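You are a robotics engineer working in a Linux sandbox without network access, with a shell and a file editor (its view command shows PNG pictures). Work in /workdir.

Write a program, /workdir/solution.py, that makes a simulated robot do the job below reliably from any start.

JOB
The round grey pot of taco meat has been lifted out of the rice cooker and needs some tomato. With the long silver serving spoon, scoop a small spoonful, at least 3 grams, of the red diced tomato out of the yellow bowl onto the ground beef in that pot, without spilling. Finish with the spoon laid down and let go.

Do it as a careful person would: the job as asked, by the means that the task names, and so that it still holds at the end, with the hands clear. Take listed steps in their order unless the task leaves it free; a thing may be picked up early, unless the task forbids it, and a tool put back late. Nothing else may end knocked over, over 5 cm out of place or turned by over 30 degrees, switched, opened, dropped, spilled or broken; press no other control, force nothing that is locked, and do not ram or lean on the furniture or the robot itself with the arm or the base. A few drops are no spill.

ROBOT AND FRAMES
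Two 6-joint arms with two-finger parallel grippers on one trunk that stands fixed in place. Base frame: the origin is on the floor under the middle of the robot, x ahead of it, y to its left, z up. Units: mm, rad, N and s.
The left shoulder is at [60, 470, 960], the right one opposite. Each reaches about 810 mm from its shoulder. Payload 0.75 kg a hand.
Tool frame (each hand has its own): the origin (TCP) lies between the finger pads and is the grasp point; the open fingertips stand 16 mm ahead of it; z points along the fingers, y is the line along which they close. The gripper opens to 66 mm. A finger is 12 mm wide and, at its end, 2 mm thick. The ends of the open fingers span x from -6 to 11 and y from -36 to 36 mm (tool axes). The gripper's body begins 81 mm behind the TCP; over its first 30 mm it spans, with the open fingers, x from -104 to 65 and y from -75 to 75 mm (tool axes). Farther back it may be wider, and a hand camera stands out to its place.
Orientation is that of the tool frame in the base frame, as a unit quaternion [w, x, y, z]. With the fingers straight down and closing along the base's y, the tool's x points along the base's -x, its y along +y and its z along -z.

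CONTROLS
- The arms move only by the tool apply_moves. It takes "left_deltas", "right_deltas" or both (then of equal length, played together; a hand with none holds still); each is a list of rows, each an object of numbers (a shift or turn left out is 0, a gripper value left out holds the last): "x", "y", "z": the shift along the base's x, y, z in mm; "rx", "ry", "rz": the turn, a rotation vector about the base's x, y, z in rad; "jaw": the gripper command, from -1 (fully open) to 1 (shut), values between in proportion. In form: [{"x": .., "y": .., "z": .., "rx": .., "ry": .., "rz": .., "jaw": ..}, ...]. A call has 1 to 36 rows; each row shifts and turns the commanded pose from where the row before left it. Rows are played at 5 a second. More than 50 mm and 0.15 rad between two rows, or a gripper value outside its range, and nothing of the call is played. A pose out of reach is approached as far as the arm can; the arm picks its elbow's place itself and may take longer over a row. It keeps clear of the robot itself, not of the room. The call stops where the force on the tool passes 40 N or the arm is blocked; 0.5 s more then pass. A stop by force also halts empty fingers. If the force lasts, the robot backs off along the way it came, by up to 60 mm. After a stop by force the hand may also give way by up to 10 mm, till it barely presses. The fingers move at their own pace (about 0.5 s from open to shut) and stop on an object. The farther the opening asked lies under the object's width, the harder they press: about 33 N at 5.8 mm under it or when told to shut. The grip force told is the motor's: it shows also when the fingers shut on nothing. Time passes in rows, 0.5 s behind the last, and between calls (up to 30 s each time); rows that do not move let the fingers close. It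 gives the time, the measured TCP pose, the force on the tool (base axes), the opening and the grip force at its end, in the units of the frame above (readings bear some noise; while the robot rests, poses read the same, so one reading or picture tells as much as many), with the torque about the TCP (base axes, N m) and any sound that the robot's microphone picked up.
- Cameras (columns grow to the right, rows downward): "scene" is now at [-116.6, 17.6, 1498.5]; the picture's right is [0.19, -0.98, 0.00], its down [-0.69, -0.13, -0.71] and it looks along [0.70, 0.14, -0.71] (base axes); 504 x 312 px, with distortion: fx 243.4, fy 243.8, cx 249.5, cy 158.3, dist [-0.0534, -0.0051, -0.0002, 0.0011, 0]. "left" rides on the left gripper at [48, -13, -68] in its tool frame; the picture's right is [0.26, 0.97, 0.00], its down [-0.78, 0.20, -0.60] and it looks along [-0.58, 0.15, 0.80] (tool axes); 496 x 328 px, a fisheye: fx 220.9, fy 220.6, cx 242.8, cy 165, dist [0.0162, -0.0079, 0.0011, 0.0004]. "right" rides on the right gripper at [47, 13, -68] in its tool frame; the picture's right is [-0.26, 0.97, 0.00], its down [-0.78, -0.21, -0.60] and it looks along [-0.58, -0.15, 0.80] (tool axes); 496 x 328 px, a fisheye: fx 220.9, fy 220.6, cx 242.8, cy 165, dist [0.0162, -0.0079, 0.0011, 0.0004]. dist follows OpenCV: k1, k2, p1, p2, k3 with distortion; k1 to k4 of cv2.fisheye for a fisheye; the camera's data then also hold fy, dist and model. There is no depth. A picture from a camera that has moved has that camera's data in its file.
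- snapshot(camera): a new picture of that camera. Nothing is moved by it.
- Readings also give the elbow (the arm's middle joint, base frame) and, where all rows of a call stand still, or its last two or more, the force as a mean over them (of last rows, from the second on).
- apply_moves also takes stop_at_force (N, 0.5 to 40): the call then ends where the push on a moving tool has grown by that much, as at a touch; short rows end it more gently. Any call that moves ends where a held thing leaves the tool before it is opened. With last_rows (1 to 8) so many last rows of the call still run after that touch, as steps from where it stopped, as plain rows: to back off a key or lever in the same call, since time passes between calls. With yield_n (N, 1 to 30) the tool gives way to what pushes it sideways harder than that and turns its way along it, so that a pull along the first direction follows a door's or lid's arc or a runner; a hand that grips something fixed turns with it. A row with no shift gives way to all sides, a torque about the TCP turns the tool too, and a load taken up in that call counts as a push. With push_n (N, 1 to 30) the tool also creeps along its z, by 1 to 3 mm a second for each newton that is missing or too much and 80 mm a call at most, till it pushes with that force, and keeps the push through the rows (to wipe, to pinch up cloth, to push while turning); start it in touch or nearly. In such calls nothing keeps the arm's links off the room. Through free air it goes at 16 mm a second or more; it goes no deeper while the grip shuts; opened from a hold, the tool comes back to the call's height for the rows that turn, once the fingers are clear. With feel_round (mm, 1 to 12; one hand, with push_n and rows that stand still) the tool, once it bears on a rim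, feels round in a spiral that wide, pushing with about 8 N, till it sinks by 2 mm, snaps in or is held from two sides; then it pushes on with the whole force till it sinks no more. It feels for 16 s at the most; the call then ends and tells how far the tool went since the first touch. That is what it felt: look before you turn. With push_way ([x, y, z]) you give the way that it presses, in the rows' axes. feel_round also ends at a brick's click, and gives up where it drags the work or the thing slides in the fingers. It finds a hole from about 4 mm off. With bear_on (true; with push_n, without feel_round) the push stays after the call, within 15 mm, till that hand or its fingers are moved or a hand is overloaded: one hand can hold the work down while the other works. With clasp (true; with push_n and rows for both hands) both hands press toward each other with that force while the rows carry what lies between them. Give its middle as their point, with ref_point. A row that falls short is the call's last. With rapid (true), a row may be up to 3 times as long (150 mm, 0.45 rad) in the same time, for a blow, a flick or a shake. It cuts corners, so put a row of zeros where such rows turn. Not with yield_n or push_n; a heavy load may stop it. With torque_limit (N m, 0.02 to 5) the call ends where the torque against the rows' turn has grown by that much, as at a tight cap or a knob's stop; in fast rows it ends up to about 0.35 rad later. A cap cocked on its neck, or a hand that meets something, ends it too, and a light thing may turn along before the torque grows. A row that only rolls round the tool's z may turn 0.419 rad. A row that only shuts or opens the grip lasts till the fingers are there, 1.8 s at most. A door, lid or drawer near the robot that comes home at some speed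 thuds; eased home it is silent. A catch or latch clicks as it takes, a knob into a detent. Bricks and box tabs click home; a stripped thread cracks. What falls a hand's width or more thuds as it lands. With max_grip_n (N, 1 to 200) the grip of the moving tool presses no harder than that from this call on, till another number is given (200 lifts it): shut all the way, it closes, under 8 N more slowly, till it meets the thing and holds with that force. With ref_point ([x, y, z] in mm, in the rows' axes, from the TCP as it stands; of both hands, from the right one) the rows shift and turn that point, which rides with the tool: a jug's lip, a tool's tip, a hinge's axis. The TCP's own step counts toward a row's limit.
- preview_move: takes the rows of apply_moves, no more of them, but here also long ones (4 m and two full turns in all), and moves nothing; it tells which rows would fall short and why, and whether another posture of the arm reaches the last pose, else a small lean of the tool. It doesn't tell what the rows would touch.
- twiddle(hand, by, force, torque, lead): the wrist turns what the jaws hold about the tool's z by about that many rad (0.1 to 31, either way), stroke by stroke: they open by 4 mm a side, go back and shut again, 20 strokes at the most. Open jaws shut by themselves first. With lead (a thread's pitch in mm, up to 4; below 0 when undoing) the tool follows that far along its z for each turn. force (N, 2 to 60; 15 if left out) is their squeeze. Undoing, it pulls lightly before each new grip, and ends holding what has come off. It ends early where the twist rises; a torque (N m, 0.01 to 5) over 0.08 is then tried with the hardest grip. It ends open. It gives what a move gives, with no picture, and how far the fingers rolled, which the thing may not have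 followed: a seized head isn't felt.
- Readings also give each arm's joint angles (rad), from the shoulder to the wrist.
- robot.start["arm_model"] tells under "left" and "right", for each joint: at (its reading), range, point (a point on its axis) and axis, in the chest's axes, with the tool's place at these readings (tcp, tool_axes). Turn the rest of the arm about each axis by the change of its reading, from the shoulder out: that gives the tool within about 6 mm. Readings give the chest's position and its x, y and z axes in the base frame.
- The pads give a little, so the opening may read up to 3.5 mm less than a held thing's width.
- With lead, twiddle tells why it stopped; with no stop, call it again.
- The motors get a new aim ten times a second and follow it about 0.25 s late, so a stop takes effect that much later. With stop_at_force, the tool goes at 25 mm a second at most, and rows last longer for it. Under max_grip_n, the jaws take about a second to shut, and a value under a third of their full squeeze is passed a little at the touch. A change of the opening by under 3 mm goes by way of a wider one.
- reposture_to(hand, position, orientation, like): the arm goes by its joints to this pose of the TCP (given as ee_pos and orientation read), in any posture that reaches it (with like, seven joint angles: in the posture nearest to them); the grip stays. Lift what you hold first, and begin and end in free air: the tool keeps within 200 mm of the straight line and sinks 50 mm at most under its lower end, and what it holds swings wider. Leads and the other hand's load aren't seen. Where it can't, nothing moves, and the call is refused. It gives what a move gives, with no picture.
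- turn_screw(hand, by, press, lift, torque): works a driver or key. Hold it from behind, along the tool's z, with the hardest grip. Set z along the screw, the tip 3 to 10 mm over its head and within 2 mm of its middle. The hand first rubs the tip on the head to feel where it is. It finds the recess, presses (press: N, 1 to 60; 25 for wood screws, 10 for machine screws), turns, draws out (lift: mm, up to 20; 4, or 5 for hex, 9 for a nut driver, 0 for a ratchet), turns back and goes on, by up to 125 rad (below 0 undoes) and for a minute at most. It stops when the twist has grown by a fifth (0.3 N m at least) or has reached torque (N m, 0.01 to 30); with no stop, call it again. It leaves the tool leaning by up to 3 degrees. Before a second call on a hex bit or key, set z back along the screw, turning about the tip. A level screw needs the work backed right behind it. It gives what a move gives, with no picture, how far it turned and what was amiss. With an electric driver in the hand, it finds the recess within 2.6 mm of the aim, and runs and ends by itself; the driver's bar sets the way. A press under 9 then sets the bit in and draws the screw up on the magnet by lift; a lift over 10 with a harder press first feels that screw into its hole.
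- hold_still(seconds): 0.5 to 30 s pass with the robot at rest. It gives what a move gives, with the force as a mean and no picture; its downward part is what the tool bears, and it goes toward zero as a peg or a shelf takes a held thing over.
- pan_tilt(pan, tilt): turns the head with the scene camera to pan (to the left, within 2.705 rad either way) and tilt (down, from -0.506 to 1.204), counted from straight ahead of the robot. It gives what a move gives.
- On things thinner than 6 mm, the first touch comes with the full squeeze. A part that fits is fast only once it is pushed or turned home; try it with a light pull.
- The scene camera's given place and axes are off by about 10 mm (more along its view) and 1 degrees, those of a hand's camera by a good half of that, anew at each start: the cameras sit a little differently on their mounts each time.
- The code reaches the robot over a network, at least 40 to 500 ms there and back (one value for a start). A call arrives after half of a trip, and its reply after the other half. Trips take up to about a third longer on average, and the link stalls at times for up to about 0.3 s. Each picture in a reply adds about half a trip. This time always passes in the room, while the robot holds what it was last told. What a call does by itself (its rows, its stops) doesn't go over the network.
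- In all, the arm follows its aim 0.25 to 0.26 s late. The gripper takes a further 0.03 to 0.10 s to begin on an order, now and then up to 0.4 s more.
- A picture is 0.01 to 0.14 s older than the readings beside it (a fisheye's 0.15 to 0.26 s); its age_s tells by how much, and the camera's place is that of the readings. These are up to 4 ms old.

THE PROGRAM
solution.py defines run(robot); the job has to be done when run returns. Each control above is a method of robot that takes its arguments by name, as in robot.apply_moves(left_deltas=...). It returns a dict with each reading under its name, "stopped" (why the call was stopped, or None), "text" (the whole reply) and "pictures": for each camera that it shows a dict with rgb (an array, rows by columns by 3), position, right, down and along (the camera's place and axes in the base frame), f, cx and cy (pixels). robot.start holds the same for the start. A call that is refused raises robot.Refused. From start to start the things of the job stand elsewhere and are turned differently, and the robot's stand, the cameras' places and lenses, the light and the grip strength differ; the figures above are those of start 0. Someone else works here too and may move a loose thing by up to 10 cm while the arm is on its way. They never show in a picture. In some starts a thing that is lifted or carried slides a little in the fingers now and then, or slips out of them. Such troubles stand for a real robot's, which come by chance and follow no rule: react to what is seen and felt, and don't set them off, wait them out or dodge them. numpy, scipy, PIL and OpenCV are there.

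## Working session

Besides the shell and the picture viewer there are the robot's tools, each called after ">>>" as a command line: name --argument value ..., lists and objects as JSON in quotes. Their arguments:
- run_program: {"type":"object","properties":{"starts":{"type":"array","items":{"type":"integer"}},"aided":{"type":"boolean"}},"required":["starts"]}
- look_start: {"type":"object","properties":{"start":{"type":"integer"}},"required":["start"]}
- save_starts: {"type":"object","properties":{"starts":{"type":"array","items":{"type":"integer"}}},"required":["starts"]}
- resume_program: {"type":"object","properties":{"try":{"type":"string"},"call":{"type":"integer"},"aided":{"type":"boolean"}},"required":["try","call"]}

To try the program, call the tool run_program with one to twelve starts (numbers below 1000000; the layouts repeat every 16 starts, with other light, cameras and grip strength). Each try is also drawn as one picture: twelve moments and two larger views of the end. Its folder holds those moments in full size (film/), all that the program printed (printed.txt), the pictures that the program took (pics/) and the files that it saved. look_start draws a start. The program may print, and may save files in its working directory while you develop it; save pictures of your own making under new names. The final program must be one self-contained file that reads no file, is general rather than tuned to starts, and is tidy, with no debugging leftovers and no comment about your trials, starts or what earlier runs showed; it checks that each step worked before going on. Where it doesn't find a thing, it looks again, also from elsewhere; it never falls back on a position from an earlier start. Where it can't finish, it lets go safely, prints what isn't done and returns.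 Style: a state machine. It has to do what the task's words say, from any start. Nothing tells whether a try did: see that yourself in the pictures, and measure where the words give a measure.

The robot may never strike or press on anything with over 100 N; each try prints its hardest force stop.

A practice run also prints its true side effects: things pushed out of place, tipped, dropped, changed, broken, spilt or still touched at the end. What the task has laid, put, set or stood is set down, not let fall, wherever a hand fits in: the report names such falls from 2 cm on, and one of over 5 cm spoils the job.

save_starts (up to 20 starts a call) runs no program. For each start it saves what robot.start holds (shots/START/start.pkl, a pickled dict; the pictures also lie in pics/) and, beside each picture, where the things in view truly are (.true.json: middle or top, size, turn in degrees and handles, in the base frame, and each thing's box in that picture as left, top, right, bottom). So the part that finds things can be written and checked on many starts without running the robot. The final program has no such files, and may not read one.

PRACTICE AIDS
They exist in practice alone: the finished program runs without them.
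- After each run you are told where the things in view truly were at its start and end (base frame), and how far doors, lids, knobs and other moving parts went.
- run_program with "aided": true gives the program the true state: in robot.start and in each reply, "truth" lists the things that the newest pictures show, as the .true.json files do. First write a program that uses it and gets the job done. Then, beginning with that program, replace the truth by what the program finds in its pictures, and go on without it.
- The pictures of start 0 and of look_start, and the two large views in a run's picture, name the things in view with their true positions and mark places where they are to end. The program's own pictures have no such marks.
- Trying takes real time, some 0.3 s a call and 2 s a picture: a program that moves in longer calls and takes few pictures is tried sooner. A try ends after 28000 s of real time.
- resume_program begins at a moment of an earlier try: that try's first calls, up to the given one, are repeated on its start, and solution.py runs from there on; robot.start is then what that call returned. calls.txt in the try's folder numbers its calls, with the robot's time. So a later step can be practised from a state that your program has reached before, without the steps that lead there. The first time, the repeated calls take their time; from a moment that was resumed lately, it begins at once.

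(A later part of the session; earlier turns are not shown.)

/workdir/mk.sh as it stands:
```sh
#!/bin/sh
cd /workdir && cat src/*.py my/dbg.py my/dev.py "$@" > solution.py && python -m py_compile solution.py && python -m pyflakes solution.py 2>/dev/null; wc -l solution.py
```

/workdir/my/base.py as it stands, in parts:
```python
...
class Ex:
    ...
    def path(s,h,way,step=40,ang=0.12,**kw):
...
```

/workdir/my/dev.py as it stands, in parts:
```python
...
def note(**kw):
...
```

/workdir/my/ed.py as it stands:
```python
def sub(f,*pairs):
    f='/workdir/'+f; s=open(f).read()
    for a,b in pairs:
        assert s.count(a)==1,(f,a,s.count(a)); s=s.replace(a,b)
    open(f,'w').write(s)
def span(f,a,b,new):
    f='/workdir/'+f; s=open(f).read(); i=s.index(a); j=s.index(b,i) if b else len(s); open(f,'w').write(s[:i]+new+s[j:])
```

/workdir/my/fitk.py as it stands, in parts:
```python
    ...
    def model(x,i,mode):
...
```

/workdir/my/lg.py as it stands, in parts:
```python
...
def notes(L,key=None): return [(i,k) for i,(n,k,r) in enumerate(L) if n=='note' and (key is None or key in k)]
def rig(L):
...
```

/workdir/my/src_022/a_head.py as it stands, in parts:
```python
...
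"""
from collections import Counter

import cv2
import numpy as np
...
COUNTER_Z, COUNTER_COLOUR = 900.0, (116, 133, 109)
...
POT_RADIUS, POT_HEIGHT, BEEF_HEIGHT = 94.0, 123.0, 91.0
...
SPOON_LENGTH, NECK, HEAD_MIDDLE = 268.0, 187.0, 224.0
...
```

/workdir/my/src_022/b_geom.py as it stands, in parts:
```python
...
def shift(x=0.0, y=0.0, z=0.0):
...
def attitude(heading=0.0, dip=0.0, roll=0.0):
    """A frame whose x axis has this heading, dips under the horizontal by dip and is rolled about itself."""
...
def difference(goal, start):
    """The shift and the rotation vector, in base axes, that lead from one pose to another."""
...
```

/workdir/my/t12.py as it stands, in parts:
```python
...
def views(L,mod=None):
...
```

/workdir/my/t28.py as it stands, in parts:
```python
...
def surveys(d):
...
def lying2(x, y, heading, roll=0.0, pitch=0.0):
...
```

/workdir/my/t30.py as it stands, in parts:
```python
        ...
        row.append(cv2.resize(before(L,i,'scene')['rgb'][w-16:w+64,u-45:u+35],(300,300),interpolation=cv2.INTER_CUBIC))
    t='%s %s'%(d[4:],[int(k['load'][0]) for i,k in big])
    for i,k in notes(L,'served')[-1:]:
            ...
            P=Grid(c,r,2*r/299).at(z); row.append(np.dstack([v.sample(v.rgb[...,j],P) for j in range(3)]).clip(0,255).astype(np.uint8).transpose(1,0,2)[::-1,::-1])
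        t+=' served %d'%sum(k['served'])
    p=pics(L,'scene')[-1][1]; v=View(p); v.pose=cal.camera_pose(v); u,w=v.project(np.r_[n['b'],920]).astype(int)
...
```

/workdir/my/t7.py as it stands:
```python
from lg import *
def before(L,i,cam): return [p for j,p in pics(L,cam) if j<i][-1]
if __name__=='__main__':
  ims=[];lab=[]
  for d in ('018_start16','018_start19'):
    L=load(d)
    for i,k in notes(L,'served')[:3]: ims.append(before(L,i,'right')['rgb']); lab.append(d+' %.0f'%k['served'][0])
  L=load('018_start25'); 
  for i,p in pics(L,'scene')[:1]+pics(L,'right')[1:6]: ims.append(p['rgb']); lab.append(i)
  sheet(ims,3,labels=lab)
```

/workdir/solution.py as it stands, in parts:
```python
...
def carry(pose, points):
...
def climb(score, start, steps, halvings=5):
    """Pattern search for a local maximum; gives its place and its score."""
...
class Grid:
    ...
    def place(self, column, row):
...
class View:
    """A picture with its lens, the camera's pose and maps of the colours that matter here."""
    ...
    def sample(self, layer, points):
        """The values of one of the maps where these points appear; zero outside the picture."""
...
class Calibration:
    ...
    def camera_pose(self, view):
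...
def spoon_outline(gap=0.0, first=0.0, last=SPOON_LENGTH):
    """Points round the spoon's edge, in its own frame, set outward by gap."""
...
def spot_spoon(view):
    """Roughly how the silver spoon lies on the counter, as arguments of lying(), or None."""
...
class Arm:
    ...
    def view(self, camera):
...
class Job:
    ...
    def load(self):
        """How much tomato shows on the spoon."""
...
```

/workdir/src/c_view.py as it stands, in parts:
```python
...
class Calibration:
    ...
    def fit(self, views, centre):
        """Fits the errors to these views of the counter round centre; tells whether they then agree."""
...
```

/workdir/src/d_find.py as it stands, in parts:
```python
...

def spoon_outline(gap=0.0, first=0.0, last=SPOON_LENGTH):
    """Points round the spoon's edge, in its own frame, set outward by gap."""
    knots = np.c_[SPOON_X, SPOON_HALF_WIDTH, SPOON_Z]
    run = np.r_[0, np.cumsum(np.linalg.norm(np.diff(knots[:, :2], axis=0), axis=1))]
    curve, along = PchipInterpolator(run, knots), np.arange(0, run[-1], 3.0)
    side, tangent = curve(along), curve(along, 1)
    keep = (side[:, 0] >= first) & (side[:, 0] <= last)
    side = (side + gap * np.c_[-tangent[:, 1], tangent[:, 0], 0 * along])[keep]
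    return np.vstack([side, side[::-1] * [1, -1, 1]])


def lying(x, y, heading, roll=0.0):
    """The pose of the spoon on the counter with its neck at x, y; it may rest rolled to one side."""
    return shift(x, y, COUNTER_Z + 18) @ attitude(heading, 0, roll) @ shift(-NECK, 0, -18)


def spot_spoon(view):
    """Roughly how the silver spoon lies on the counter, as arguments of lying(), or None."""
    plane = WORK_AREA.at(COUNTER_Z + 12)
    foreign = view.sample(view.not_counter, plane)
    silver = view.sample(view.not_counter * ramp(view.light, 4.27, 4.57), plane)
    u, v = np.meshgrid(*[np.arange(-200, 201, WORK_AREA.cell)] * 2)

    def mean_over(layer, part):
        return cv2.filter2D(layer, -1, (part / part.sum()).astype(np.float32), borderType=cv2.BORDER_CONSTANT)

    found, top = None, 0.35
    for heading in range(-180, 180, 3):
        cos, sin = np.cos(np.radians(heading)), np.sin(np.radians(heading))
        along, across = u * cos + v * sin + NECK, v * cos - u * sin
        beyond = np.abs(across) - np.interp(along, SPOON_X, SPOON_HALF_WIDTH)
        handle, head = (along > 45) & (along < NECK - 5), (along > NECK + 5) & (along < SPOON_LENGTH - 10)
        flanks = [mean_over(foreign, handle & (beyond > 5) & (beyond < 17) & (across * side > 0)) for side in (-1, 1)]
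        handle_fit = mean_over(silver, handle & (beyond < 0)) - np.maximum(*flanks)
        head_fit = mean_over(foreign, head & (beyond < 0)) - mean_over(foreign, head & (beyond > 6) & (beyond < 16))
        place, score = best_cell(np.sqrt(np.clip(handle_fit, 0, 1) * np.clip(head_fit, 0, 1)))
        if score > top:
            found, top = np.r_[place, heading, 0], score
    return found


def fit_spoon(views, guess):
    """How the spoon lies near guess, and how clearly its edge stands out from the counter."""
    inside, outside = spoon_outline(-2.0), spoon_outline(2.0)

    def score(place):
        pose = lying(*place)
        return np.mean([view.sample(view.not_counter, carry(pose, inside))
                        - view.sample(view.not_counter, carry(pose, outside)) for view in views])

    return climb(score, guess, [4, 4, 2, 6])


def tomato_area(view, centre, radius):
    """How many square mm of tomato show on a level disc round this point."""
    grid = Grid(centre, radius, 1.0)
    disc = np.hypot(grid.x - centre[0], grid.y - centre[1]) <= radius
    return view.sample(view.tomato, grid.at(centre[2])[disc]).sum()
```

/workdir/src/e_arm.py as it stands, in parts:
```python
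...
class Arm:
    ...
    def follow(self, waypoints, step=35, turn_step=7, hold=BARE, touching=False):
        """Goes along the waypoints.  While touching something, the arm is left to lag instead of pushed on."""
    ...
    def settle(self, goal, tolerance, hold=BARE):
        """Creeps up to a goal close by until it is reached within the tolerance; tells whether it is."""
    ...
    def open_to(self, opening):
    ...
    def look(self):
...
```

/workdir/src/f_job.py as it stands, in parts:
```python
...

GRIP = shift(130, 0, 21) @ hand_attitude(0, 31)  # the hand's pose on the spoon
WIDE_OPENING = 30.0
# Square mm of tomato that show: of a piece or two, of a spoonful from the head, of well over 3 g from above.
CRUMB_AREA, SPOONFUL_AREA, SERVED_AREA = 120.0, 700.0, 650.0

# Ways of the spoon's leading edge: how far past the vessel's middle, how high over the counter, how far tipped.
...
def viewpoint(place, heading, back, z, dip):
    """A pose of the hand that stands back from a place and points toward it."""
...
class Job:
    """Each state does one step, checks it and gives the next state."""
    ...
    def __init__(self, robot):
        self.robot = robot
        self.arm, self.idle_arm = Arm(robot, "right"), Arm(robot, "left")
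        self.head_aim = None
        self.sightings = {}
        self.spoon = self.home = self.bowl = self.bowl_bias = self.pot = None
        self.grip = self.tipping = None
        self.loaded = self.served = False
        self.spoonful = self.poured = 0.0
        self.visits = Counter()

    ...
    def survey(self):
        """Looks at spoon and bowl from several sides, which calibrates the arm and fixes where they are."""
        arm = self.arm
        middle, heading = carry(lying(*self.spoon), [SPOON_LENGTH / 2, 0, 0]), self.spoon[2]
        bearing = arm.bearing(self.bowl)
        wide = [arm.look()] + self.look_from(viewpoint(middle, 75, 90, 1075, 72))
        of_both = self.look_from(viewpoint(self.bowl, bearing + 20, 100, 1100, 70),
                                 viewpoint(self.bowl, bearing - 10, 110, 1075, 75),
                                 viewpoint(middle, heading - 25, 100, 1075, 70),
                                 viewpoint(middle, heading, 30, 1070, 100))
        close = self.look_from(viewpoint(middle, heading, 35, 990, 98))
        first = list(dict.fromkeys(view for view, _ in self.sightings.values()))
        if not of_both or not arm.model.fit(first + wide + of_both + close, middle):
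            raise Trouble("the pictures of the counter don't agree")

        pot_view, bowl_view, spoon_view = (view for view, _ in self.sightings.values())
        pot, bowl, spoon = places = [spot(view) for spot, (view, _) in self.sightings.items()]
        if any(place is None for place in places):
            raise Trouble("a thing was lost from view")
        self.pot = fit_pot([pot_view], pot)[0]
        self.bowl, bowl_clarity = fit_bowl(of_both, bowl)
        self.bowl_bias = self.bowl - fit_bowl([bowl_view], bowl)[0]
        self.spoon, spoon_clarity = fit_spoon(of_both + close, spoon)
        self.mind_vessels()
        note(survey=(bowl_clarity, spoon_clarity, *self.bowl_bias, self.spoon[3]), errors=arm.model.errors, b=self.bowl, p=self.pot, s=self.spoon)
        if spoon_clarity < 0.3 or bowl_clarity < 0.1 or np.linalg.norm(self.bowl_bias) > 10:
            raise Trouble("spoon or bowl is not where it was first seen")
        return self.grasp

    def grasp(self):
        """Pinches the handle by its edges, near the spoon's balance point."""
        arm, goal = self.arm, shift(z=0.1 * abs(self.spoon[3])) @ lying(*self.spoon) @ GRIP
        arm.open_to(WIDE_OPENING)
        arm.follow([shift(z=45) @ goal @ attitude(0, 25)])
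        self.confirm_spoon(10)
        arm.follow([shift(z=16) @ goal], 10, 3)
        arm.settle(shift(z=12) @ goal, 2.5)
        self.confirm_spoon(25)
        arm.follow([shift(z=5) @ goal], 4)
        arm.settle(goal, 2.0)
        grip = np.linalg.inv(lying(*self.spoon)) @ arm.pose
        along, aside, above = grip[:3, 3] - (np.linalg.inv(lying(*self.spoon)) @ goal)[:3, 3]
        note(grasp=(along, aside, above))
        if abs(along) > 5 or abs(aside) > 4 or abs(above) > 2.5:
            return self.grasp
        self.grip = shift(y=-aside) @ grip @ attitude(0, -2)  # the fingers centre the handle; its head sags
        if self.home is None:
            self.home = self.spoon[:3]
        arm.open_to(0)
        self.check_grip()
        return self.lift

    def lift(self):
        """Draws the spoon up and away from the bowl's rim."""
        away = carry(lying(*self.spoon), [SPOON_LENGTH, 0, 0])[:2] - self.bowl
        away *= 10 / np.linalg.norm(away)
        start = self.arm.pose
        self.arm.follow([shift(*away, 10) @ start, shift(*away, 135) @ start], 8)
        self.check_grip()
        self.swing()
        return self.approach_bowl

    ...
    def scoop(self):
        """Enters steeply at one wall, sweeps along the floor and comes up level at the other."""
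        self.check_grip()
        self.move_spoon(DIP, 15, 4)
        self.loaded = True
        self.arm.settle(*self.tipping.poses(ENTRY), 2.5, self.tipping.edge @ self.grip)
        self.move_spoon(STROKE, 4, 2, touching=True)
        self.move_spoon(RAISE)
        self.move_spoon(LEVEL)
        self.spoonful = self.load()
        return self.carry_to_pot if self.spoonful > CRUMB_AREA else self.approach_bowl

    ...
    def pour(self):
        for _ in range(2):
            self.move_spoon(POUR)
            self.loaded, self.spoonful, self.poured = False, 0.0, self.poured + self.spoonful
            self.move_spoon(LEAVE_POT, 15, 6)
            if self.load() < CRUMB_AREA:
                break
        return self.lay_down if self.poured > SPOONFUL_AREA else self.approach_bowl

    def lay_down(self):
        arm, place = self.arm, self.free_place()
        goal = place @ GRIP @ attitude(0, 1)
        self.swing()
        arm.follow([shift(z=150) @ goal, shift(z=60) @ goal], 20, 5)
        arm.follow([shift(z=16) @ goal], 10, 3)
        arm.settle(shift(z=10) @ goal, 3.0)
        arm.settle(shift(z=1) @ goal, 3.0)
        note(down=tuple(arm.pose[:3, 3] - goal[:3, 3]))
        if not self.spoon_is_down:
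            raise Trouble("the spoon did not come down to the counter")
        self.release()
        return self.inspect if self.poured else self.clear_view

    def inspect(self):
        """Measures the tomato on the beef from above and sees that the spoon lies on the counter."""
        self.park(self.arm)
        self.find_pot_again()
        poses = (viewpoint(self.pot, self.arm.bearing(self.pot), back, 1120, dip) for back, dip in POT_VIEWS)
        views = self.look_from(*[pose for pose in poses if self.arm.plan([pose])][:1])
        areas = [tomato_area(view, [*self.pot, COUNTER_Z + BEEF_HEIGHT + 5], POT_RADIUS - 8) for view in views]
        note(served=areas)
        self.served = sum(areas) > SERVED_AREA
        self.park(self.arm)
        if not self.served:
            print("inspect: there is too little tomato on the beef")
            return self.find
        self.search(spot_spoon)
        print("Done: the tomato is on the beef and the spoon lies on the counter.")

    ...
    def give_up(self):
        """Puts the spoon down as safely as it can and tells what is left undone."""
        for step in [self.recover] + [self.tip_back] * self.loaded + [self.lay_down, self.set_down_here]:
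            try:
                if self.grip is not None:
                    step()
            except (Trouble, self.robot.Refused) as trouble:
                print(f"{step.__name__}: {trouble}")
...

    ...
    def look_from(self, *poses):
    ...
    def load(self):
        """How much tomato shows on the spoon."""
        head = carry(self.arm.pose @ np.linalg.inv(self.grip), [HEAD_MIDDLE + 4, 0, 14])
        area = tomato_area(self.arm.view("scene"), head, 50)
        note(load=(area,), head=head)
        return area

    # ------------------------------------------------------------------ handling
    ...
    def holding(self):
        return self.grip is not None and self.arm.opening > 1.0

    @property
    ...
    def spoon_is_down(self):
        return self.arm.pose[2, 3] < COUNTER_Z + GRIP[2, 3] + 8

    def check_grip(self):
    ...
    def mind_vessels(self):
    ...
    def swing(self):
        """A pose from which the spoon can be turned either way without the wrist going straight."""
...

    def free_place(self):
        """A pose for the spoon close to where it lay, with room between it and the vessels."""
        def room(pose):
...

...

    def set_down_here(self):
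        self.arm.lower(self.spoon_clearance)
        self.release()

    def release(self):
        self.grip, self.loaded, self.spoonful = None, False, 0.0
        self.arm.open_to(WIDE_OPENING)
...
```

View /workdir/my/v.png

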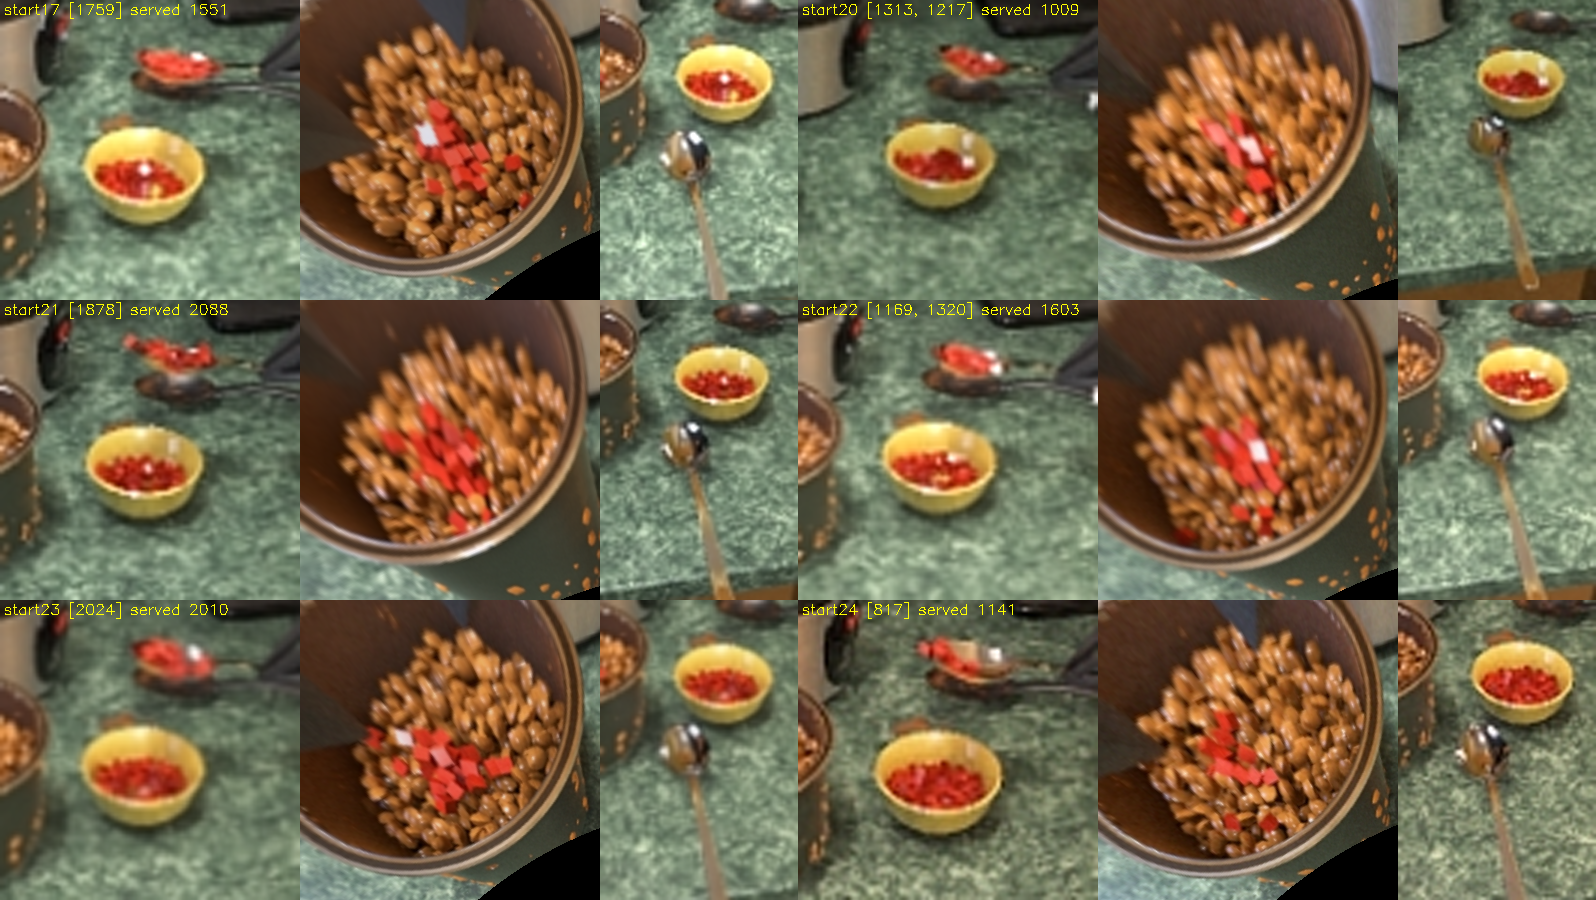

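```bash
cd /workdir && cp solution.py my/sol_023.py && printf 'def run(robot):\n    robot.hold_still(seconds=0.5)\n' > solution.py; cd my; python - <<'E'
from t7 import *
for s in (17,20,22,24,26):
    L=load(f'023_start{s}'); print(s,[(sum(x[0] not in('note','start') for x in L[:i]),int(k['load'][0])) for i,k in notes(L,'load') if k['load'][0]>100])
E
sed -n 50,54p ../runs/023_start24/calls.txt
```

```text
17 [(51, 1759)]
20 [(54, 1313), (136, 1217)]
22 [(53, 1169), (202, 1320)]
24 [(53, 817)]
26 [(51, 711), (117, 1472), (181, 1045), (288, 147)]
50 80.5 s apply_moves
51 83.5 s apply_moves
52 87.2 s apply_moves
53 87.3 s snapshot
54 87.6 s snapshot
```

>>> resume_program --try "023_start24" --call 53

```text
start 24: the program ran to its end; ended at 89 s after 1 calls; force stops 0; side effects: spilled 6 ml or g; serving spoon is still touched; something was spilt; picture: runs/024_start24/film.png
truly, at the start (base frame, mm): serving spoon middle [340.0, -143.0, 910.0], turned 0.0 degrees; tomato bowl middle [520.0, -180.0, 926.0], turned -90.0 degrees; inner pot middle [507.0, 12.0, 962.0], turned 179.0 degrees; small bowl middle [570.0, 445.0, 920.0], turned -90.0 degrees; taco shell middle [602.0, 573.0, 932.0], turned 4.0 degrees; taco shell middle [602.0, 645.0, 932.0], turned 1.0 degrees; taco platter middle [602.0, 645.0, 907.0], turned -89.0 degrees; taco shell middle [602.0, 717.0, 932.0], turned -2.0 degrees; utensil drawer middle [446.0, 406.0, 742.0], slid to 0.0 (shut 0.0, open 340.0); measuring jug middle [772.0, 491.0, 973.0], turned 110.0 degrees; cook button middle [710.0, -121.0, 963.0], slid to -0.0 (shut 0.0, open 2.0); linen drawer middle [446.0, -16.0, 742.0], slid to 0.0 (shut 0.0, open 340.0); lid release button middle [685.0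, 30.0, 1028.0], slid to -0.0 (shut 0.0, open 4.0); potato wedge bag middle [708.0, 221.0, 920.0]
truly, at the end (base frame, mm): serving spoon middle [522.0, -296.0, 1039.0], turned 88.0 degrees; tomato bowl middle [520.0, -180.0, 926.0], turned -90.0 degrees; inner pot middle [507.0, 12.0, 962.0], turned 179.0 degrees; cooking spoon middle [655.0, -365.0, 915.0], turned 68.0 degrees; cook button middle [710.0, -121.0, 963.0], slid to -0.0 (shut 0.0, open 2.0); warm button middle [743.0, -137.0, 963.0], slid to -0.0 (shut 0.0, open 2.0); black air fryer plug middle [540.0, -638.0, 1062.0], turned 180.0 degrees; packet drawer middle [446.0, -439.0, 742.0], slid to 0.0 (shut 0.0, open 340.0); lid release button middle [685.0, 30.0, 1028.0], slid to -0.0 (shut 0.0, open 4.0); small bowl middle [570.0, 445.0, 920.0], turned -90.0 degrees; rice cooker middle [780.0, -36.0, 982.0], turned -125.0 degrees; black air fryer heat dial middle [911.0, -418.0, 1149.0], turned to 0.0 degrees (shut 0.0, open 240.0); linen drawer middle [446.0, -16.0, 742.0], slid to 0.0 (shut 0.0, open 340.0); rice cooker lid middle [885.0, -108.0, 1166.0], turned to 91.0 degrees (shut 0.0, open 91.0); taco shell middle [602.0, 573.0, 932.0], turned 4.0 degrees; utensil drawer middle [446.0, 406.0, 742.0], slid to 0.0 (shut 0.0, open 340.0)
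truly, parts that move: utensil drawer slides from 0 (shut) to 340 (open) mm: 0 at the start, 0 to 0 on the way, 0 at the end; cook button slides from 0 (shut) to 2 (open) mm: -0 at the start, -0 to -0 on the way, -0 at the end; linen drawer slides from 0 (shut) to 340 (open) mm: 0 at the start, 0 to 0 on the way, 0 at the end; lid release button slides from 0 (shut) to 4 (open) mm: -0 at the start, -0 to -0 on the way, -0 at the end; packet drawer slides from 0 (shut) to 340 (open) mm: 0 at the start, 0 to 0 on the way, 0 at the end; rice cooker lid turns from 0 (shut) to 91 (open) degrees: 91 at the start, 91 to 91 on the way, 91 at the end; black air fryer heat dial turns from 0 (shut) to 240 (open) degrees: 0 at the start, 0 to 0 on the way, 0 at the end; warm button slides from 0 (shut) to 2 (open) mm: -0 at the start, -0 to -0 on the way, -0 at the end
```

>>> resume_program --try "023_start20" --call 136

```text
start 20: the program ran to its end; ended at 223 s after 1 calls; force stops 0; side effects: spilled 8 ml or g; serving spoon is still touched; something was spilt; picture: runs/025_start20/film.png
truly, at the start (base frame, mm): serving spoon middle [440.0, -193.0, 910.0], turned 0.0 degrees; tomato bowl middle [620.0, -230.0, 926.0], turned -90.0 degrees; inner pot middle [612.0, 31.0, 962.0], turned 178.0 degrees
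truly, at the end (base frame, mm): serving spoon middle [604.0, -344.0, 1037.0], turned 79.0 degrees; tomato bowl middle [619.0, -229.0, 926.0], turned -90.0 degrees; inner pot middle [612.0, 31.0, 962.0], turned 178.0 degrees; cooking spoon middle [755.0, -415.0, 915.0], turned 68.0 degrees; black air fryer plug middle [640.0, -688.0, 1062.0], turned 180.0 degrees; packet drawer middle [546.0, -489.0, 742.0], slid to 0.0 (shut 0.0, open 340.0); lid release button middle [785.0, -20.0, 1028.0], slid to -0.0 (shut 0.0, open 4.0); rice cooker middle [880.0, -86.0, 982.0], turned -125.0 degrees; linen drawer middle [546.0, -66.0, 742.0], slid to 0.0 (shut 0.0, open 340.0); rice cooker lid middle [985.0, -158.0, 1166.0], turned to 91.0 degrees (shut 0.0, open 91.0); small bowl middle [670.0, 395.0, 920.0], turned -90.0 degrees
truly, parts that move: packet drawer slides from 0 (shut) to 340 (open) mm: 0 at the start, 0 to 0 on the way, 0 at the end; linen drawer slides from 0 (shut) to 340 (open) mm: 0 at the start, 0 to 0 on the way, 0 at the end; lid release button slides from 0 (shut) to 4 (open) mm: -0 at the start, -0 to -0 on the way, -0 at the end; rice cooker lid turns from 0 (shut) to 91 (open) degrees: 91 at the start, 91 to 91 on the way, 91 at the end; black air fryer heat dial turns from 0 (shut) to 240 (open) degrees: 0 at the start, 0 to 0 on the way, 0 at the end
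```

>>> resume_program --try "023_start26" --call 51

```text
start 26: the program ran to its end; ended at 84 s after 1 calls; force stops 0; side effects: spilled 6 ml or g; serving spoon is still touched; something was spilt; picture: runs/026_start26/film.png
truly, at the start (base frame, mm): serving spoon middle [390.0, -143.0, 910.0], turned 0.0 degrees; tomato bowl middle [570.0, -180.0, 926.0], turned -90.0 degrees; inner pot middle [564.0, 47.0, 962.0], turned 180.0 degrees; small bowl middle [620.0, 445.0, 920.0], turned -90.0 degrees; taco shell middle [652.0, 573.0, 932.0], turned 4.0 degrees
truly, at the end (base frame, mm): serving spoon middle [566.0, -302.0, 1032.0], turned 86.0 degrees; tomato bowl middle [568.0, -182.0, 926.0], turned -90.0 degrees; inner pot middle [564.0, 47.0, 962.0], turned 180.0 degrees; cooking spoon middle [705.0, -365.0, 915.0], turned 68.0 degrees; cook button middle [760.0, -121.0, 963.0], slid to -0.0 (shut 0.0, open 2.0); warm button middle [793.0, -137.0, 963.0], slid to -0.0 (shut 0.0, open 2.0); black air fryer plug middle [590.0, -638.0, 1062.0], turned 180.0 degrees; packet drawer middle [496.0, -439.0, 742.0], slid to 0.0 (shut 0.0, open 340.0); lid release button middle [735.0, 30.0, 1028.0], slid to -0.0 (shut 0.0, open 4.0); rice cooker middle [830.0, -36.0, 982.0], turned -125.0 degrees; small bowl middle [620.0, 445.0, 920.0], turned -90.0 degrees; linen drawer middle [496.0, -16.0, 742.0], slid to 0.0 (shut 0.0, open 340.0); black air fryer heat dial middle [961.0, -418.0, 1149.0], turned to 0.0 degrees (shut 0.0, open 240.0); rice cooker lid middle [935.0, -108.0, 1166.0], turned to 91.0 degrees (shut 0.0, open 91.0); utensil drawer middle [496.0, 406.0, 742.0], slid to 0.0 (shut 0.0, open 340.0); taco shell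 middle [652.0, 573.0, 932.0], turned 4.0 degrees
truly, parts that move: utensil drawer slides from 0 (shut) to 340 (open) mm: 0 at the start, 0 to 0 on the way, 0 at the end; packet drawer slides from 0 (shut) to 340 (open) mm: 0 at the start, 0 to 0 on the way, 0 at the end; linen drawer slides from 0 (shut) to 340 (open) mm: 0 at the start, 0 to 0 on the way, 0 at the end; lid release button slides from 0 (shut) to 4 (open) mm: -0 at the start, -0 to -0 on the way, -0 at the end; rice cooker lid turns from 0 (shut) to 91 (open) degrees: 91 at the start, 91 to 91 on the way, 91 at the end; black air fryer heat dial turns from 0 (shut) to 240 (open) degrees: 0 at the start, 0 to 0 on the way, 0 at the end; cook button slides from 0 (shut) to 2 (open) mm: -0 at the start, -0 to -0 on the way, -0 at the end; warm button slides from 0 (shut) to 2 (open) mm: -0 at the start, -0 to -0 on the way, -0 at the end
```

>>> resume_program --try "023_start17" --call 51

```text
start 17: the program ran to its end; ended at 90 s after 1 calls; force stops 0; side effects: spilled 11 ml or g; serving spoon is still touched; something was spilt; picture: runs/027_start17/film.png
truly, at the start (base frame, mm): serving spoon middle [340.0, -143.0, 910.0], turned 0.0 degrees; tomato bowl middle [520.0, -180.0, 926.0], turned -90.0 degrees; inner pot middle [501.0, 8.0, 962.0], turned -89.0 degrees; small bowl middle [570.0, 445.0, 920.0], turned -90.0 degrees; taco shell middle [602.0, 573.0, 932.0], turned 4.0 degrees; taco shell middle [602.0, 645.0, 932.0], turned 1.0 degrees; taco platter middle [602.0, 645.0, 907.0], turned -89.0 degrees; taco shell middle [602.0, 717.0, 932.0], turned -2.0 degrees; utensil drawer middle [446.0, 406.0, 742.0], slid to 0.0 (shut 0.0, open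 340.0); measuring jug middle [772.0, 491.0, 973.0], turned 110.0 degrees; cook button middle [710.0, -121.0, 963.0], slid to -0.0 (shut 0.0, open 2.0); linen drawer middle [446.0, -16.0, 742.0], slid to 0.0 (shut 0.0, open 340.0); lid release button middle [685.0, 30.0, 1028.0], slid to -0.0 (shut 0.0, open 4.0); potato wedge bag middle [708.0, 221.0, 920.0]; cheese bowl middle [760.0, 640.0, 926.0], turned -90.0 degrees
truly, at the end (base frame, mm): serving spoon middle [523.0, -302.0, 1037.0], turned 89.0 degrees; tomato bowl middle [519.0, -182.0, 926.0], turned -88.0 degrees; inner pot middle [501.0, 8.0, 962.0], turned -89.0 degrees; cooking spoon middle [655.0, -365.0, 915.0], turned 68.0 degrees; cook button middle [710.0, -121.0, 963.0], slid to -0.0 (shut 0.0, open 2.0); warm button middle [743.0, -137.0, 963.0], slid to -0.0 (shut 0.0, open 2.0); packet drawer middle [446.0, -439.0, 742.0], slid to 0.0 (shut 0.0, open 340.0); small bowl middle [570.0, 445.0, 920.0], turned -90.0 degrees; lid release button middle [685.0, 30.0, 1028.0], slid to -0.0 (shut 0.0, open 4.0); rice cooker middle [780.0, -36.0, 982.0], turned -125.0 degrees; black air fryer heat dial middle [911.0, -418.0, 1149.0], turned to 0.0 degrees (shut 0.0, open 240.0); taco shell middle [602.0, 573.0, 932.0], turned 4.0 degrees; rice cooker lid middle [885.0, -108.0, 1166.0], turned to 91.0 degrees (shut 0.0, open 91.0); linen drawer middle [446.0, -16.0, 742.0], slid to 0.0 (shut 0.0, open 340.0); utensil drawer middle [446.0, 406.0, 742.0], slid to 0.0 (shut 0.0, open 340.0)
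truly, parts that move: utensil drawer slides from 0 (shut) to 340 (open) mm: 0 at the start, 0 to 0 on the way, 0 at the end; cook button slides from 0 (shut) to 2 (open) mm: -0 at the start, -0 to -0 on the way, -0 at the end; linen drawer slides from 0 (shut) to 340 (open) mm: 0 at the start, 0 to 0 on the way, 0 at the end; lid release button slides from 0 (shut) to 4 (open) mm: -0 at the start, -0 to -0 on the way, -0 at the end; packet drawer slides from 0 (shut) to 340 (open) mm: 0 at the start, 0 to 0 on the way, 0 at the end; rice cooker lid turns from 0 (shut) to 91 (open) degrees: 91 at the start, 91 to 91 on the way, 91 at the end; black air fryer heat dial turns from 0 (shut) to 240 (open) degrees: 0 at the start, 0 to 0 on the way, 0 at the end; warm button slides from 0 (shut) to 2 (open) mm: -0 at the start, -0 to -0 on the way, -0 at the end
```

```bash
cd /workdir && cp my/sol_023.py solution.py; cd my; cat > t31.py <<'E'
from t28 import *
def fit3(views,guess,gap=2.0):
    inside, outside = spoon_outline(-gap), spoon_outline(gap)
    def score(place):
        pose = lying2(*place)
        return np.mean([view.sample(view.not_counter, carry(pose, inside)) - view.sample(view.not_counter, carry(pose, outside)) for view in views])-0.006*abs(place[4])
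    return max([climb(score,[*guess[:3],r,0],[4,4,2,4,2]) for r in (-14,0,14)],key=lambda f:f[1]),score
def prof(score,p):
    R=np.arange(-20,21,4); return R,np.array([climb(lambda z:score([*z[:3],r,z[3]]),[*p[:3],p[4]],[1,1,.5,.5],3)[1] for r in R])
def one(d):
    out=[]; L=load(d); cal,qof,n=rig(L)
    for i,W,kw,T in surveys(d):
        c=[(j,k) for j,k in notes(L,'confirm') if i<j<i+7]
        if not c or c[0][1]['confirm'][-1]<0.1: continue
        j=c[0][0]; cal.errors=kw['errors']; v=View(L[j-1][2]['pictures']['right'],qof(L[j-2][2])); v.pose=cal.camera_pose(v)
        g=spot_spoon(W[0]); (p,c0),sc=fit3(W[2:],g); R,a=prof(sc,p)
        (p2,c2),sc2=fit3(W[2:]+[v,v],p); R,b=prof(sc2,p2)
        out.append(f"{d[4:]}:{i} tilt {T['tilt']} old {kw['s'][3]:.0f} | multi {p[3]:.0f} {p[4]:.1f} prof {R[a.argmax()]} | joint {p2[3]:.0f} {p2[4]:.1f} prof {R[b.argmax()]} d {p2[:3]-p[:3]}"+(str((a*100).astype(int)) if T['tilt']>8 else ''))
    return '\n'.join(out)
if __name__=='__main__':
    with Pool(4) as P: print(*P.map(one,[os.path.basename(d) for d in sorted(glob.glob('/workdir/runs/023*'))]),sep='\n')
E
python t31.py
```

```text
start17:28 tilt 0 old 2 | multi 2 0.0 prof 0 | joint 2 -0.2 prof 4 d [-0.5  0.   0. ]
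start18:60 tilt 17 old 13 | multi 14 0.2 prof 16 | joint 14 0.0 prof 16 d [-1.   0.2  0.1][31 32 36 38 40 43 45 47 48 48 46]
start18:115 tilt 14 old -14 | multi -14 0.6 prof -12 | joint -14 0.6 prof -12 d [-0.5  0.   0. ][41 44 44 43 41 39 36 33 31 29 27]
start18:193 tilt 0 old -2 | multi 5 0.5 prof 4 | joint 3 0.2 prof 4 d [-0.5 -0.5 -0.5]
start18:259 tilt 14 old -14 | multi -14 0.8 prof -12 | joint -14 0.8 prof -12 d [0.2 0.  0.1][41 44 44 43 40 37 35 32 31 29 27]
start18:339 tilt 3 old -3 | multi 7 0.4 prof 4 | joint 3 0.2 prof 4 d [-1.5 -0.2 -0.6]
start18:427 tilt 14 old -15 | multi -14 0.4 prof -16 | joint -14 0.4 prof -16 d [0. 0. 0.][41 43 43 41 40 38 36 33 30 28 26]
start18:512 tilt 0 old 2 | multi 1 0.4 prof 0 | joint -2 0.2 prof 0 d [-0.8  0.  -0.4]
start20:28 tilt 0 old 1 | multi 1 0.0 prof 0 | joint 1 0.0 prof 0 d [-4.  0.  0.]
start20:116 tilt 0 old -1 | multi -1 0.0 prof 0 | joint -1 0.0 prof 0 d [0. 0. 0.]
start21:28 tilt 0 old -0 | multi 2 -0.1 prof 0 | joint 1 -0.1 prof 0 d [ 0.   0.  -0.1]
start22:28 tilt 0 old 2 | multi 3 -0.1 prof 4 | joint 1 -0.4 prof 0 d [-1.2  0.  -0.1]
start22:147 tilt 17 old 2 | multi 9 0.0 prof 8 | joint 10 0.0 prof 16 d [0.5 0.  0. ][32 34 37 40 42 43 45 45 45 44 42]
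start22:201 tilt 9 old -10 | multi -10 0.0 prof -8 | joint -10 0.0 prof -12 d [-0.2  0.5  0. ][31 34 36 36 35 34 31 29 26 24 23]
start23:28 tilt 0 old 0 | multi 2 -0.5 prof 0 | joint 0 -0.6 prof 0 d [-0.8  0.  -0.1]
start24:28 tilt 0 old 0 | multi 2 -0.5 prof 0 | joint 2 -0.6 prof 0 d [-0.5  0.   0. ]
start26:28 tilt 0 old 1 | multi 2 -0.4 prof 4 | joint 2 -0.4 prof 4 d [-0.2  0.   0. ]
start26:107 tilt 1 old 2 | multi 2 -0.4 prof 4 | joint 1 -0.5 prof 0 d [-0.2  0.  -0.1]
start26:182 tilt 2 old 4 | multi 5 -0.5 prof 4 | joint 4 -0.6 prof 4 d [-0.8  0.  -0.1]
start26:263 tilt 3 old 5 | multi 6 -0.6 prof 4 | joint 6 -0.8 prof 4 d [-0.5  0.   0. ]
start26:303 tilt 3 old 5 | multi 5 -0.9 prof 4 | joint 4 -1.0 prof 4 d [ 0.   0.  -0.1]
start26:383 tilt 1 old 1 | multi 3 -0.5 prof 4 | joint 3 -0.5 prof 4 d [0. 0. 0.]
```

```bash
cd /workdir && cat > my/e_tmp.py <<'E'
import sys; sys.path.insert(0,'/workdir/my')
from ed import *
span('src/d_find.py','def lying(','def spot_spoon(','''def lying(x, y, heading, roll=0.0, dip=0.0):
    """The pose of the spoon on the counter with its neck at x, y; it may rest on its head a little tilted."""
    return (shift(x, y, COUNTER_Z + 18) @ attitude(heading) @ shift(HEAD_MIDDLE - NECK)
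            @ attitude(0, dip, roll) @ shift(-HEAD_MIDDLE, 0, -18))


''')
sub('src/d_find.py',('np.r_[place, heading, 0], score','np.r_[place, heading, 0, 0], score'),
('def spoon_outline(gap=0.0, first=0.0, last=SPOON_LENGTH):','def spoon_outline(gap=0.0):'),
('''    keep = (side[:, 0] >= first) & (side[:, 0] <= last)
    side = (side + gap * np.c_[-tangent[:, 1], tangent[:, 0], 0 * along])[keep]
''','''    side += gap * np.c_[-tangent[:, 1], tangent[:, 0], 0 * along]
'''))
span('src/d_find.py','def fit_spoon(','def tomato_area(','''def fit_spoon(views, guess):
    """How the spoon lies near guess, and how clearly its edge stands out.  Its tilt takes several views."""
    inside, outside = spoon_outline(-2.0), spoon_outline(2.0)

    def score(place):
        inner, outer = carry(lying(*place), inside), carry(lying(*place), outside)
        return np.mean([view.sample(view.not_counter, inner) - view.sample(view.not_counter, outer)
                        for view in views]) - 0.006 * abs(place[4])

    if len(views) == 1:
        return climb(score, guess, [4, 4, 2, 0, 0])
    return max((climb(score, [*guess[:3], roll, 0], [4, 4, 2, 4, 2]) for roll in (-14, 0, 14)), key=lambda fit: fit[1])


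''')
sub('src/f_job.py',
('GRIP = shift(130, 0, 21)','GRIP = shift(130, 0, 20)'),
('''# Square mm of tomato that show: of a piece or two, of a spoonful from the head, of well over 3 g from above.
CRUMB_AREA, SPOONFUL_AREA, SERVED_AREA = 120.0, 700.0, 650.0
''','''HANDLE_TAPER = 0.07
CRUMB_GRAMS, LEAST_GRAMS, AIMED_GRAMS = 0.7, 3.0, 4.0
GRAM_ON_SPOON, GRAM_ON_BEEF = 170.0, 220.0  # the most square mm that a gram of tomato covers there in a picture
'''),
('''        self.grip = self.tipping = None
''','''        self.first_grip = self.first_opening = self.tipping = None
'''),
('''        wide = [arm.look()] + self.look_from(viewpoint(middle, 75, 90, 1075, 72))
''','''        first = list(dict.fromkeys(view for view, _ in self.sightings.values())) + [arm.look()]
        across = self.look_from(viewpoint(middle, 75, 90, 1075, 72))
'''),
('''        first = list(dict.fromkeys(view for view, _ in self.sightings.values()))
        if not of_both or not arm.model.fit(first + wide + of_both + close, middle):''','''        if not of_both or not arm.model.fit(first + across + of_both + close, middle):'''),
('fit_spoon(of_both + close, spoon)','fit_spoon(across + of_both + close, spoon)'),
('self.spoon[3]), errors','*self.spoon[3:]), errors'),
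('spoon_clarity < 0.3 or','spoon_clarity < 0.22 or'),
('''        arm, goal = self.arm, shift(z=0.1 * abs(self.spoon[3])) @ lying(*self.spoon) @ GRIP
''','''        arm, spoon = self.arm, lying(*self.spoon)
        goal = spoon @ GRIP
        goal[2, 3] = max(goal[2, 3], COUNTER_Z + 18 + abs(goal[2, 1]) * WIDE_OPENING / 2)  # fingertips off the counter
'''),
('''        grip = np.linalg.inv(lying(*self.spoon)) @ arm.pose
        along, aside, above = grip[:3, 3] - (np.linalg.inv(lying(*self.spoon)) @ goal)[:3, 3]
''','''        along, aside, above = difference(arm.pose, goal)[0] @ spoon[:3, :3]
'''),
('''        self.grip = shift(y=-aside) @ grip @ attitude(0, -2)  # the fingers centre the handle; its head sags
''','''        # The fingers centre the handle, and the spoon's head sags a little.
        self.first_grip = shift(y=-aside) @ np.linalg.inv(spoon) @ arm.pose @ attitude(0, -2)
'''),
('''        arm.open_to(0)
        self.check_grip()
''','''        arm.open_to(0)
        self.first_opening = arm.opening
        self.check_grip()
'''),
('''        """Draws the spoon up and away from the bowl's rim."""
        away = carry(lying(*self.spoon), [SPOON_LENGTH, 0, 0])[:2] - self.bowl
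        away *= 10 / np.linalg.norm(away)
        start = self.arm.pose
        self.arm.follow([shift(*away, 10) @ start, shift(*away, 135) @ start], 8)
''','''        """Draws the spoon up, clear of the vessels' rims."""
        clear = self.way_clear(lying(*self.spoon), 24, 24) @ self.arm.pose
        self.arm.follow([shift(z=10) @ clear, shift(z=135) @ clear], 8)
'''),
('self.spoonful > CRUMB_AREA','self.spoonful > CRUMB_GRAMS'),
('self.load() < CRUMB_AREA','self.load() < CRUMB_GRAMS'),
('self.poured > SPOONFUL_AREA','self.poured > AIMED_GRAMS'),
('''        arm, place = self.arm, self.free_place()
        goal = place @ GRIP @ attitude(0, 1)
        self.swing()
''','''        arm, home = self.arm, lying(*self.home)
        self.swing()
        goal = self.way_clear(home, 0, 120) @ home @ shift(*self.grip[:3, 3] - GRIP[:3, 3]) @ GRIP @ attitude(0, 1)
'''),
('''        arm.settle(shift(z=10) @ goal, 3.0)
        arm.settle(shift(z=1) @ goal, 3.0)
''','''        arm.settle(shift(z=11) @ goal, 3.0)
        arm.follow([shift(z=1) @ goal], 3)
'''),
('''        areas = [tomato_area(view, [*self.pot, COUNTER_Z + BEEF_HEIGHT + 5], POT_RADIUS - 8) for view in views]
        note(served=areas)
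        self.served = sum(areas) > SERVED_AREA
''','''        beef = [*self.pot, COUNTER_Z + BEEF_HEIGHT + 5]
        grams = tomato_area(views[0] if views else self.arm.view("scene"), beef, POT_RADIUS - 8) / GRAM_ON_BEEF
        note(served=(grams,))
        self.served = grams >= LEAST_GRAMS
'''),
('''        """How much tomato shows on the spoon."""''','''        """How many grams of tomato, at the least, lie on the spoon."""'''),
('''        area = tomato_area(self.arm.view("scene"), head, 50)
        note(load=(area,), head=head)
        return area
''','''        grams = tomato_area(self.arm.view("scene"), head, 50) / GRAM_ON_SPOON
        note(load=(grams,), head=head)
        return grams
'''),
('''        return self.grip is not None and self.arm.opening > 1.0
''','''        return self.first_grip is not None and self.arm.opening > 1.0

    @property
    def grip(self):
        """The hand's pose on the spoon.  As the handle tapers, the opening tells how far it has slid out."""
        narrowed = self.first_opening - self.arm.opening - 0.2
        slid = narrowed / HANDLE_TAPER if 0 < narrowed < 1.5 else 0.0
        return shift(slid, 0, 0.4 * slid) @ self.first_grip
'''),
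('if self.grip is not None:','if self.first_grip is not None:'),
('self.grip, self.loaded, self.spoonful = None','self.first_grip, self.loaded, self.spoonful = None'),
('COUNTER_Z + GRIP[2, 3] + 8','COUNTER_Z + self.grip[2, 3] + 10'),
('self.first_grip = self.first_opening = self.tipping = None','self.first_grip = self.tipping = None'),
('self.spoonful = self.poured = 0.0','self.first_opening = self.spoonful = self.poured = 0.0'),
)
span('src/f_job.py','    def free_place(self):','    def set_down_here(','''    def way_clear(self, spoon, back, aside):
        """The shortest level shift, within these bounds, that leaves room between the spoon and the vessels."""
        def room(way):
            return min(np.linalg.norm(outline + way - centre, axis=1).min() - radius
                       for centre, radius, _ in self.arm.keep_off)

        outline = carry(spoon, spoon_outline())[:, :2]
        ways = sorted(product(range(-back, 1, 3), range(-aside, aside + 1, 3)), key=np.linalg.norm)
        return shift(*max(ways, key=lambda way: min(room(way), 15)))

''')
sub('src/a_head.py',('from collections import Counter\n','from collections import Counter\nfrom itertools import product\n'))
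E
python my/e_tmp.py && ./mk.sh; cd my; python - <<'E'
from t7 import *
class R: pass
for d in ('023_start26','023_start18','023_start23'):
  L=load(d); r=R(); r.start=L[0][2]; J=Job(r)
  for i,n in notes(L,'errors')[:2]:
    J.bowl,J.pot=n['b'],n['p']; J.mind_vessels(); print(d,J.way_clear(lying(*n['s']),24,24)[:2,3],J.way_clear(lying(*n['s']),0,120)[:2,3],J.way_clear(lying(*n['s']),6,120)[:2,3])
E
```

```text
976 solution.py
023_start26 [-15.   6.] [ 0. 24.] [-6. 18.]
023_start26 [0. 0.] [0. 0.] [0. 0.]
023_start18 [-15.   6.] [ 0. 27.] [-6. 21.]
023_start18 [ -3. -12.] [  0. -15.] [ -3. -12.]
023_start23 [-12.   9.] [ 0. 24.] [-6. 18.]
```

```bash
cd /workdir && cat > my/e_tmp.py <<'E'
import sys; sys.path.insert(0,'/workdir/my')
from ed import *
sub('src/f_job.py',('def way_clear(self, spoon, back, aside):','def way_clear(self, spoon, aside):'),
('"""The shortest level shift, within these bounds, that leaves room between the spoon and the vessels."""','"""A short shift that leaves room between spoon and vessels, sideways rather than to the counter\'s edge."""'),
('sorted(product(range(-back, 1, 3), range(-aside, aside + 1, 3)), key=np.linalg.norm)','sorted(product(range(-24, 1, 3), range(-aside, aside + 1, 3)), key=lambda way: abs(way[1]) - 2 * way[0])'),
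('lying(*self.spoon), 24, 24)','lying(*self.spoon), 21)'),('way_clear(home, 0, 120)','way_clear(home, 120)'))
E
python my/e_tmp.py && ./mk.sh; sed -i "s/k\['load'\]\[0\]>100/k['load'][0]>.7/; s/\[int(k\['load'\]\[0\])/[round(float(k['load'][0]),1)/; s/served %d/served %.1f/" my/t30.py
```

```text
976 solution.py
```

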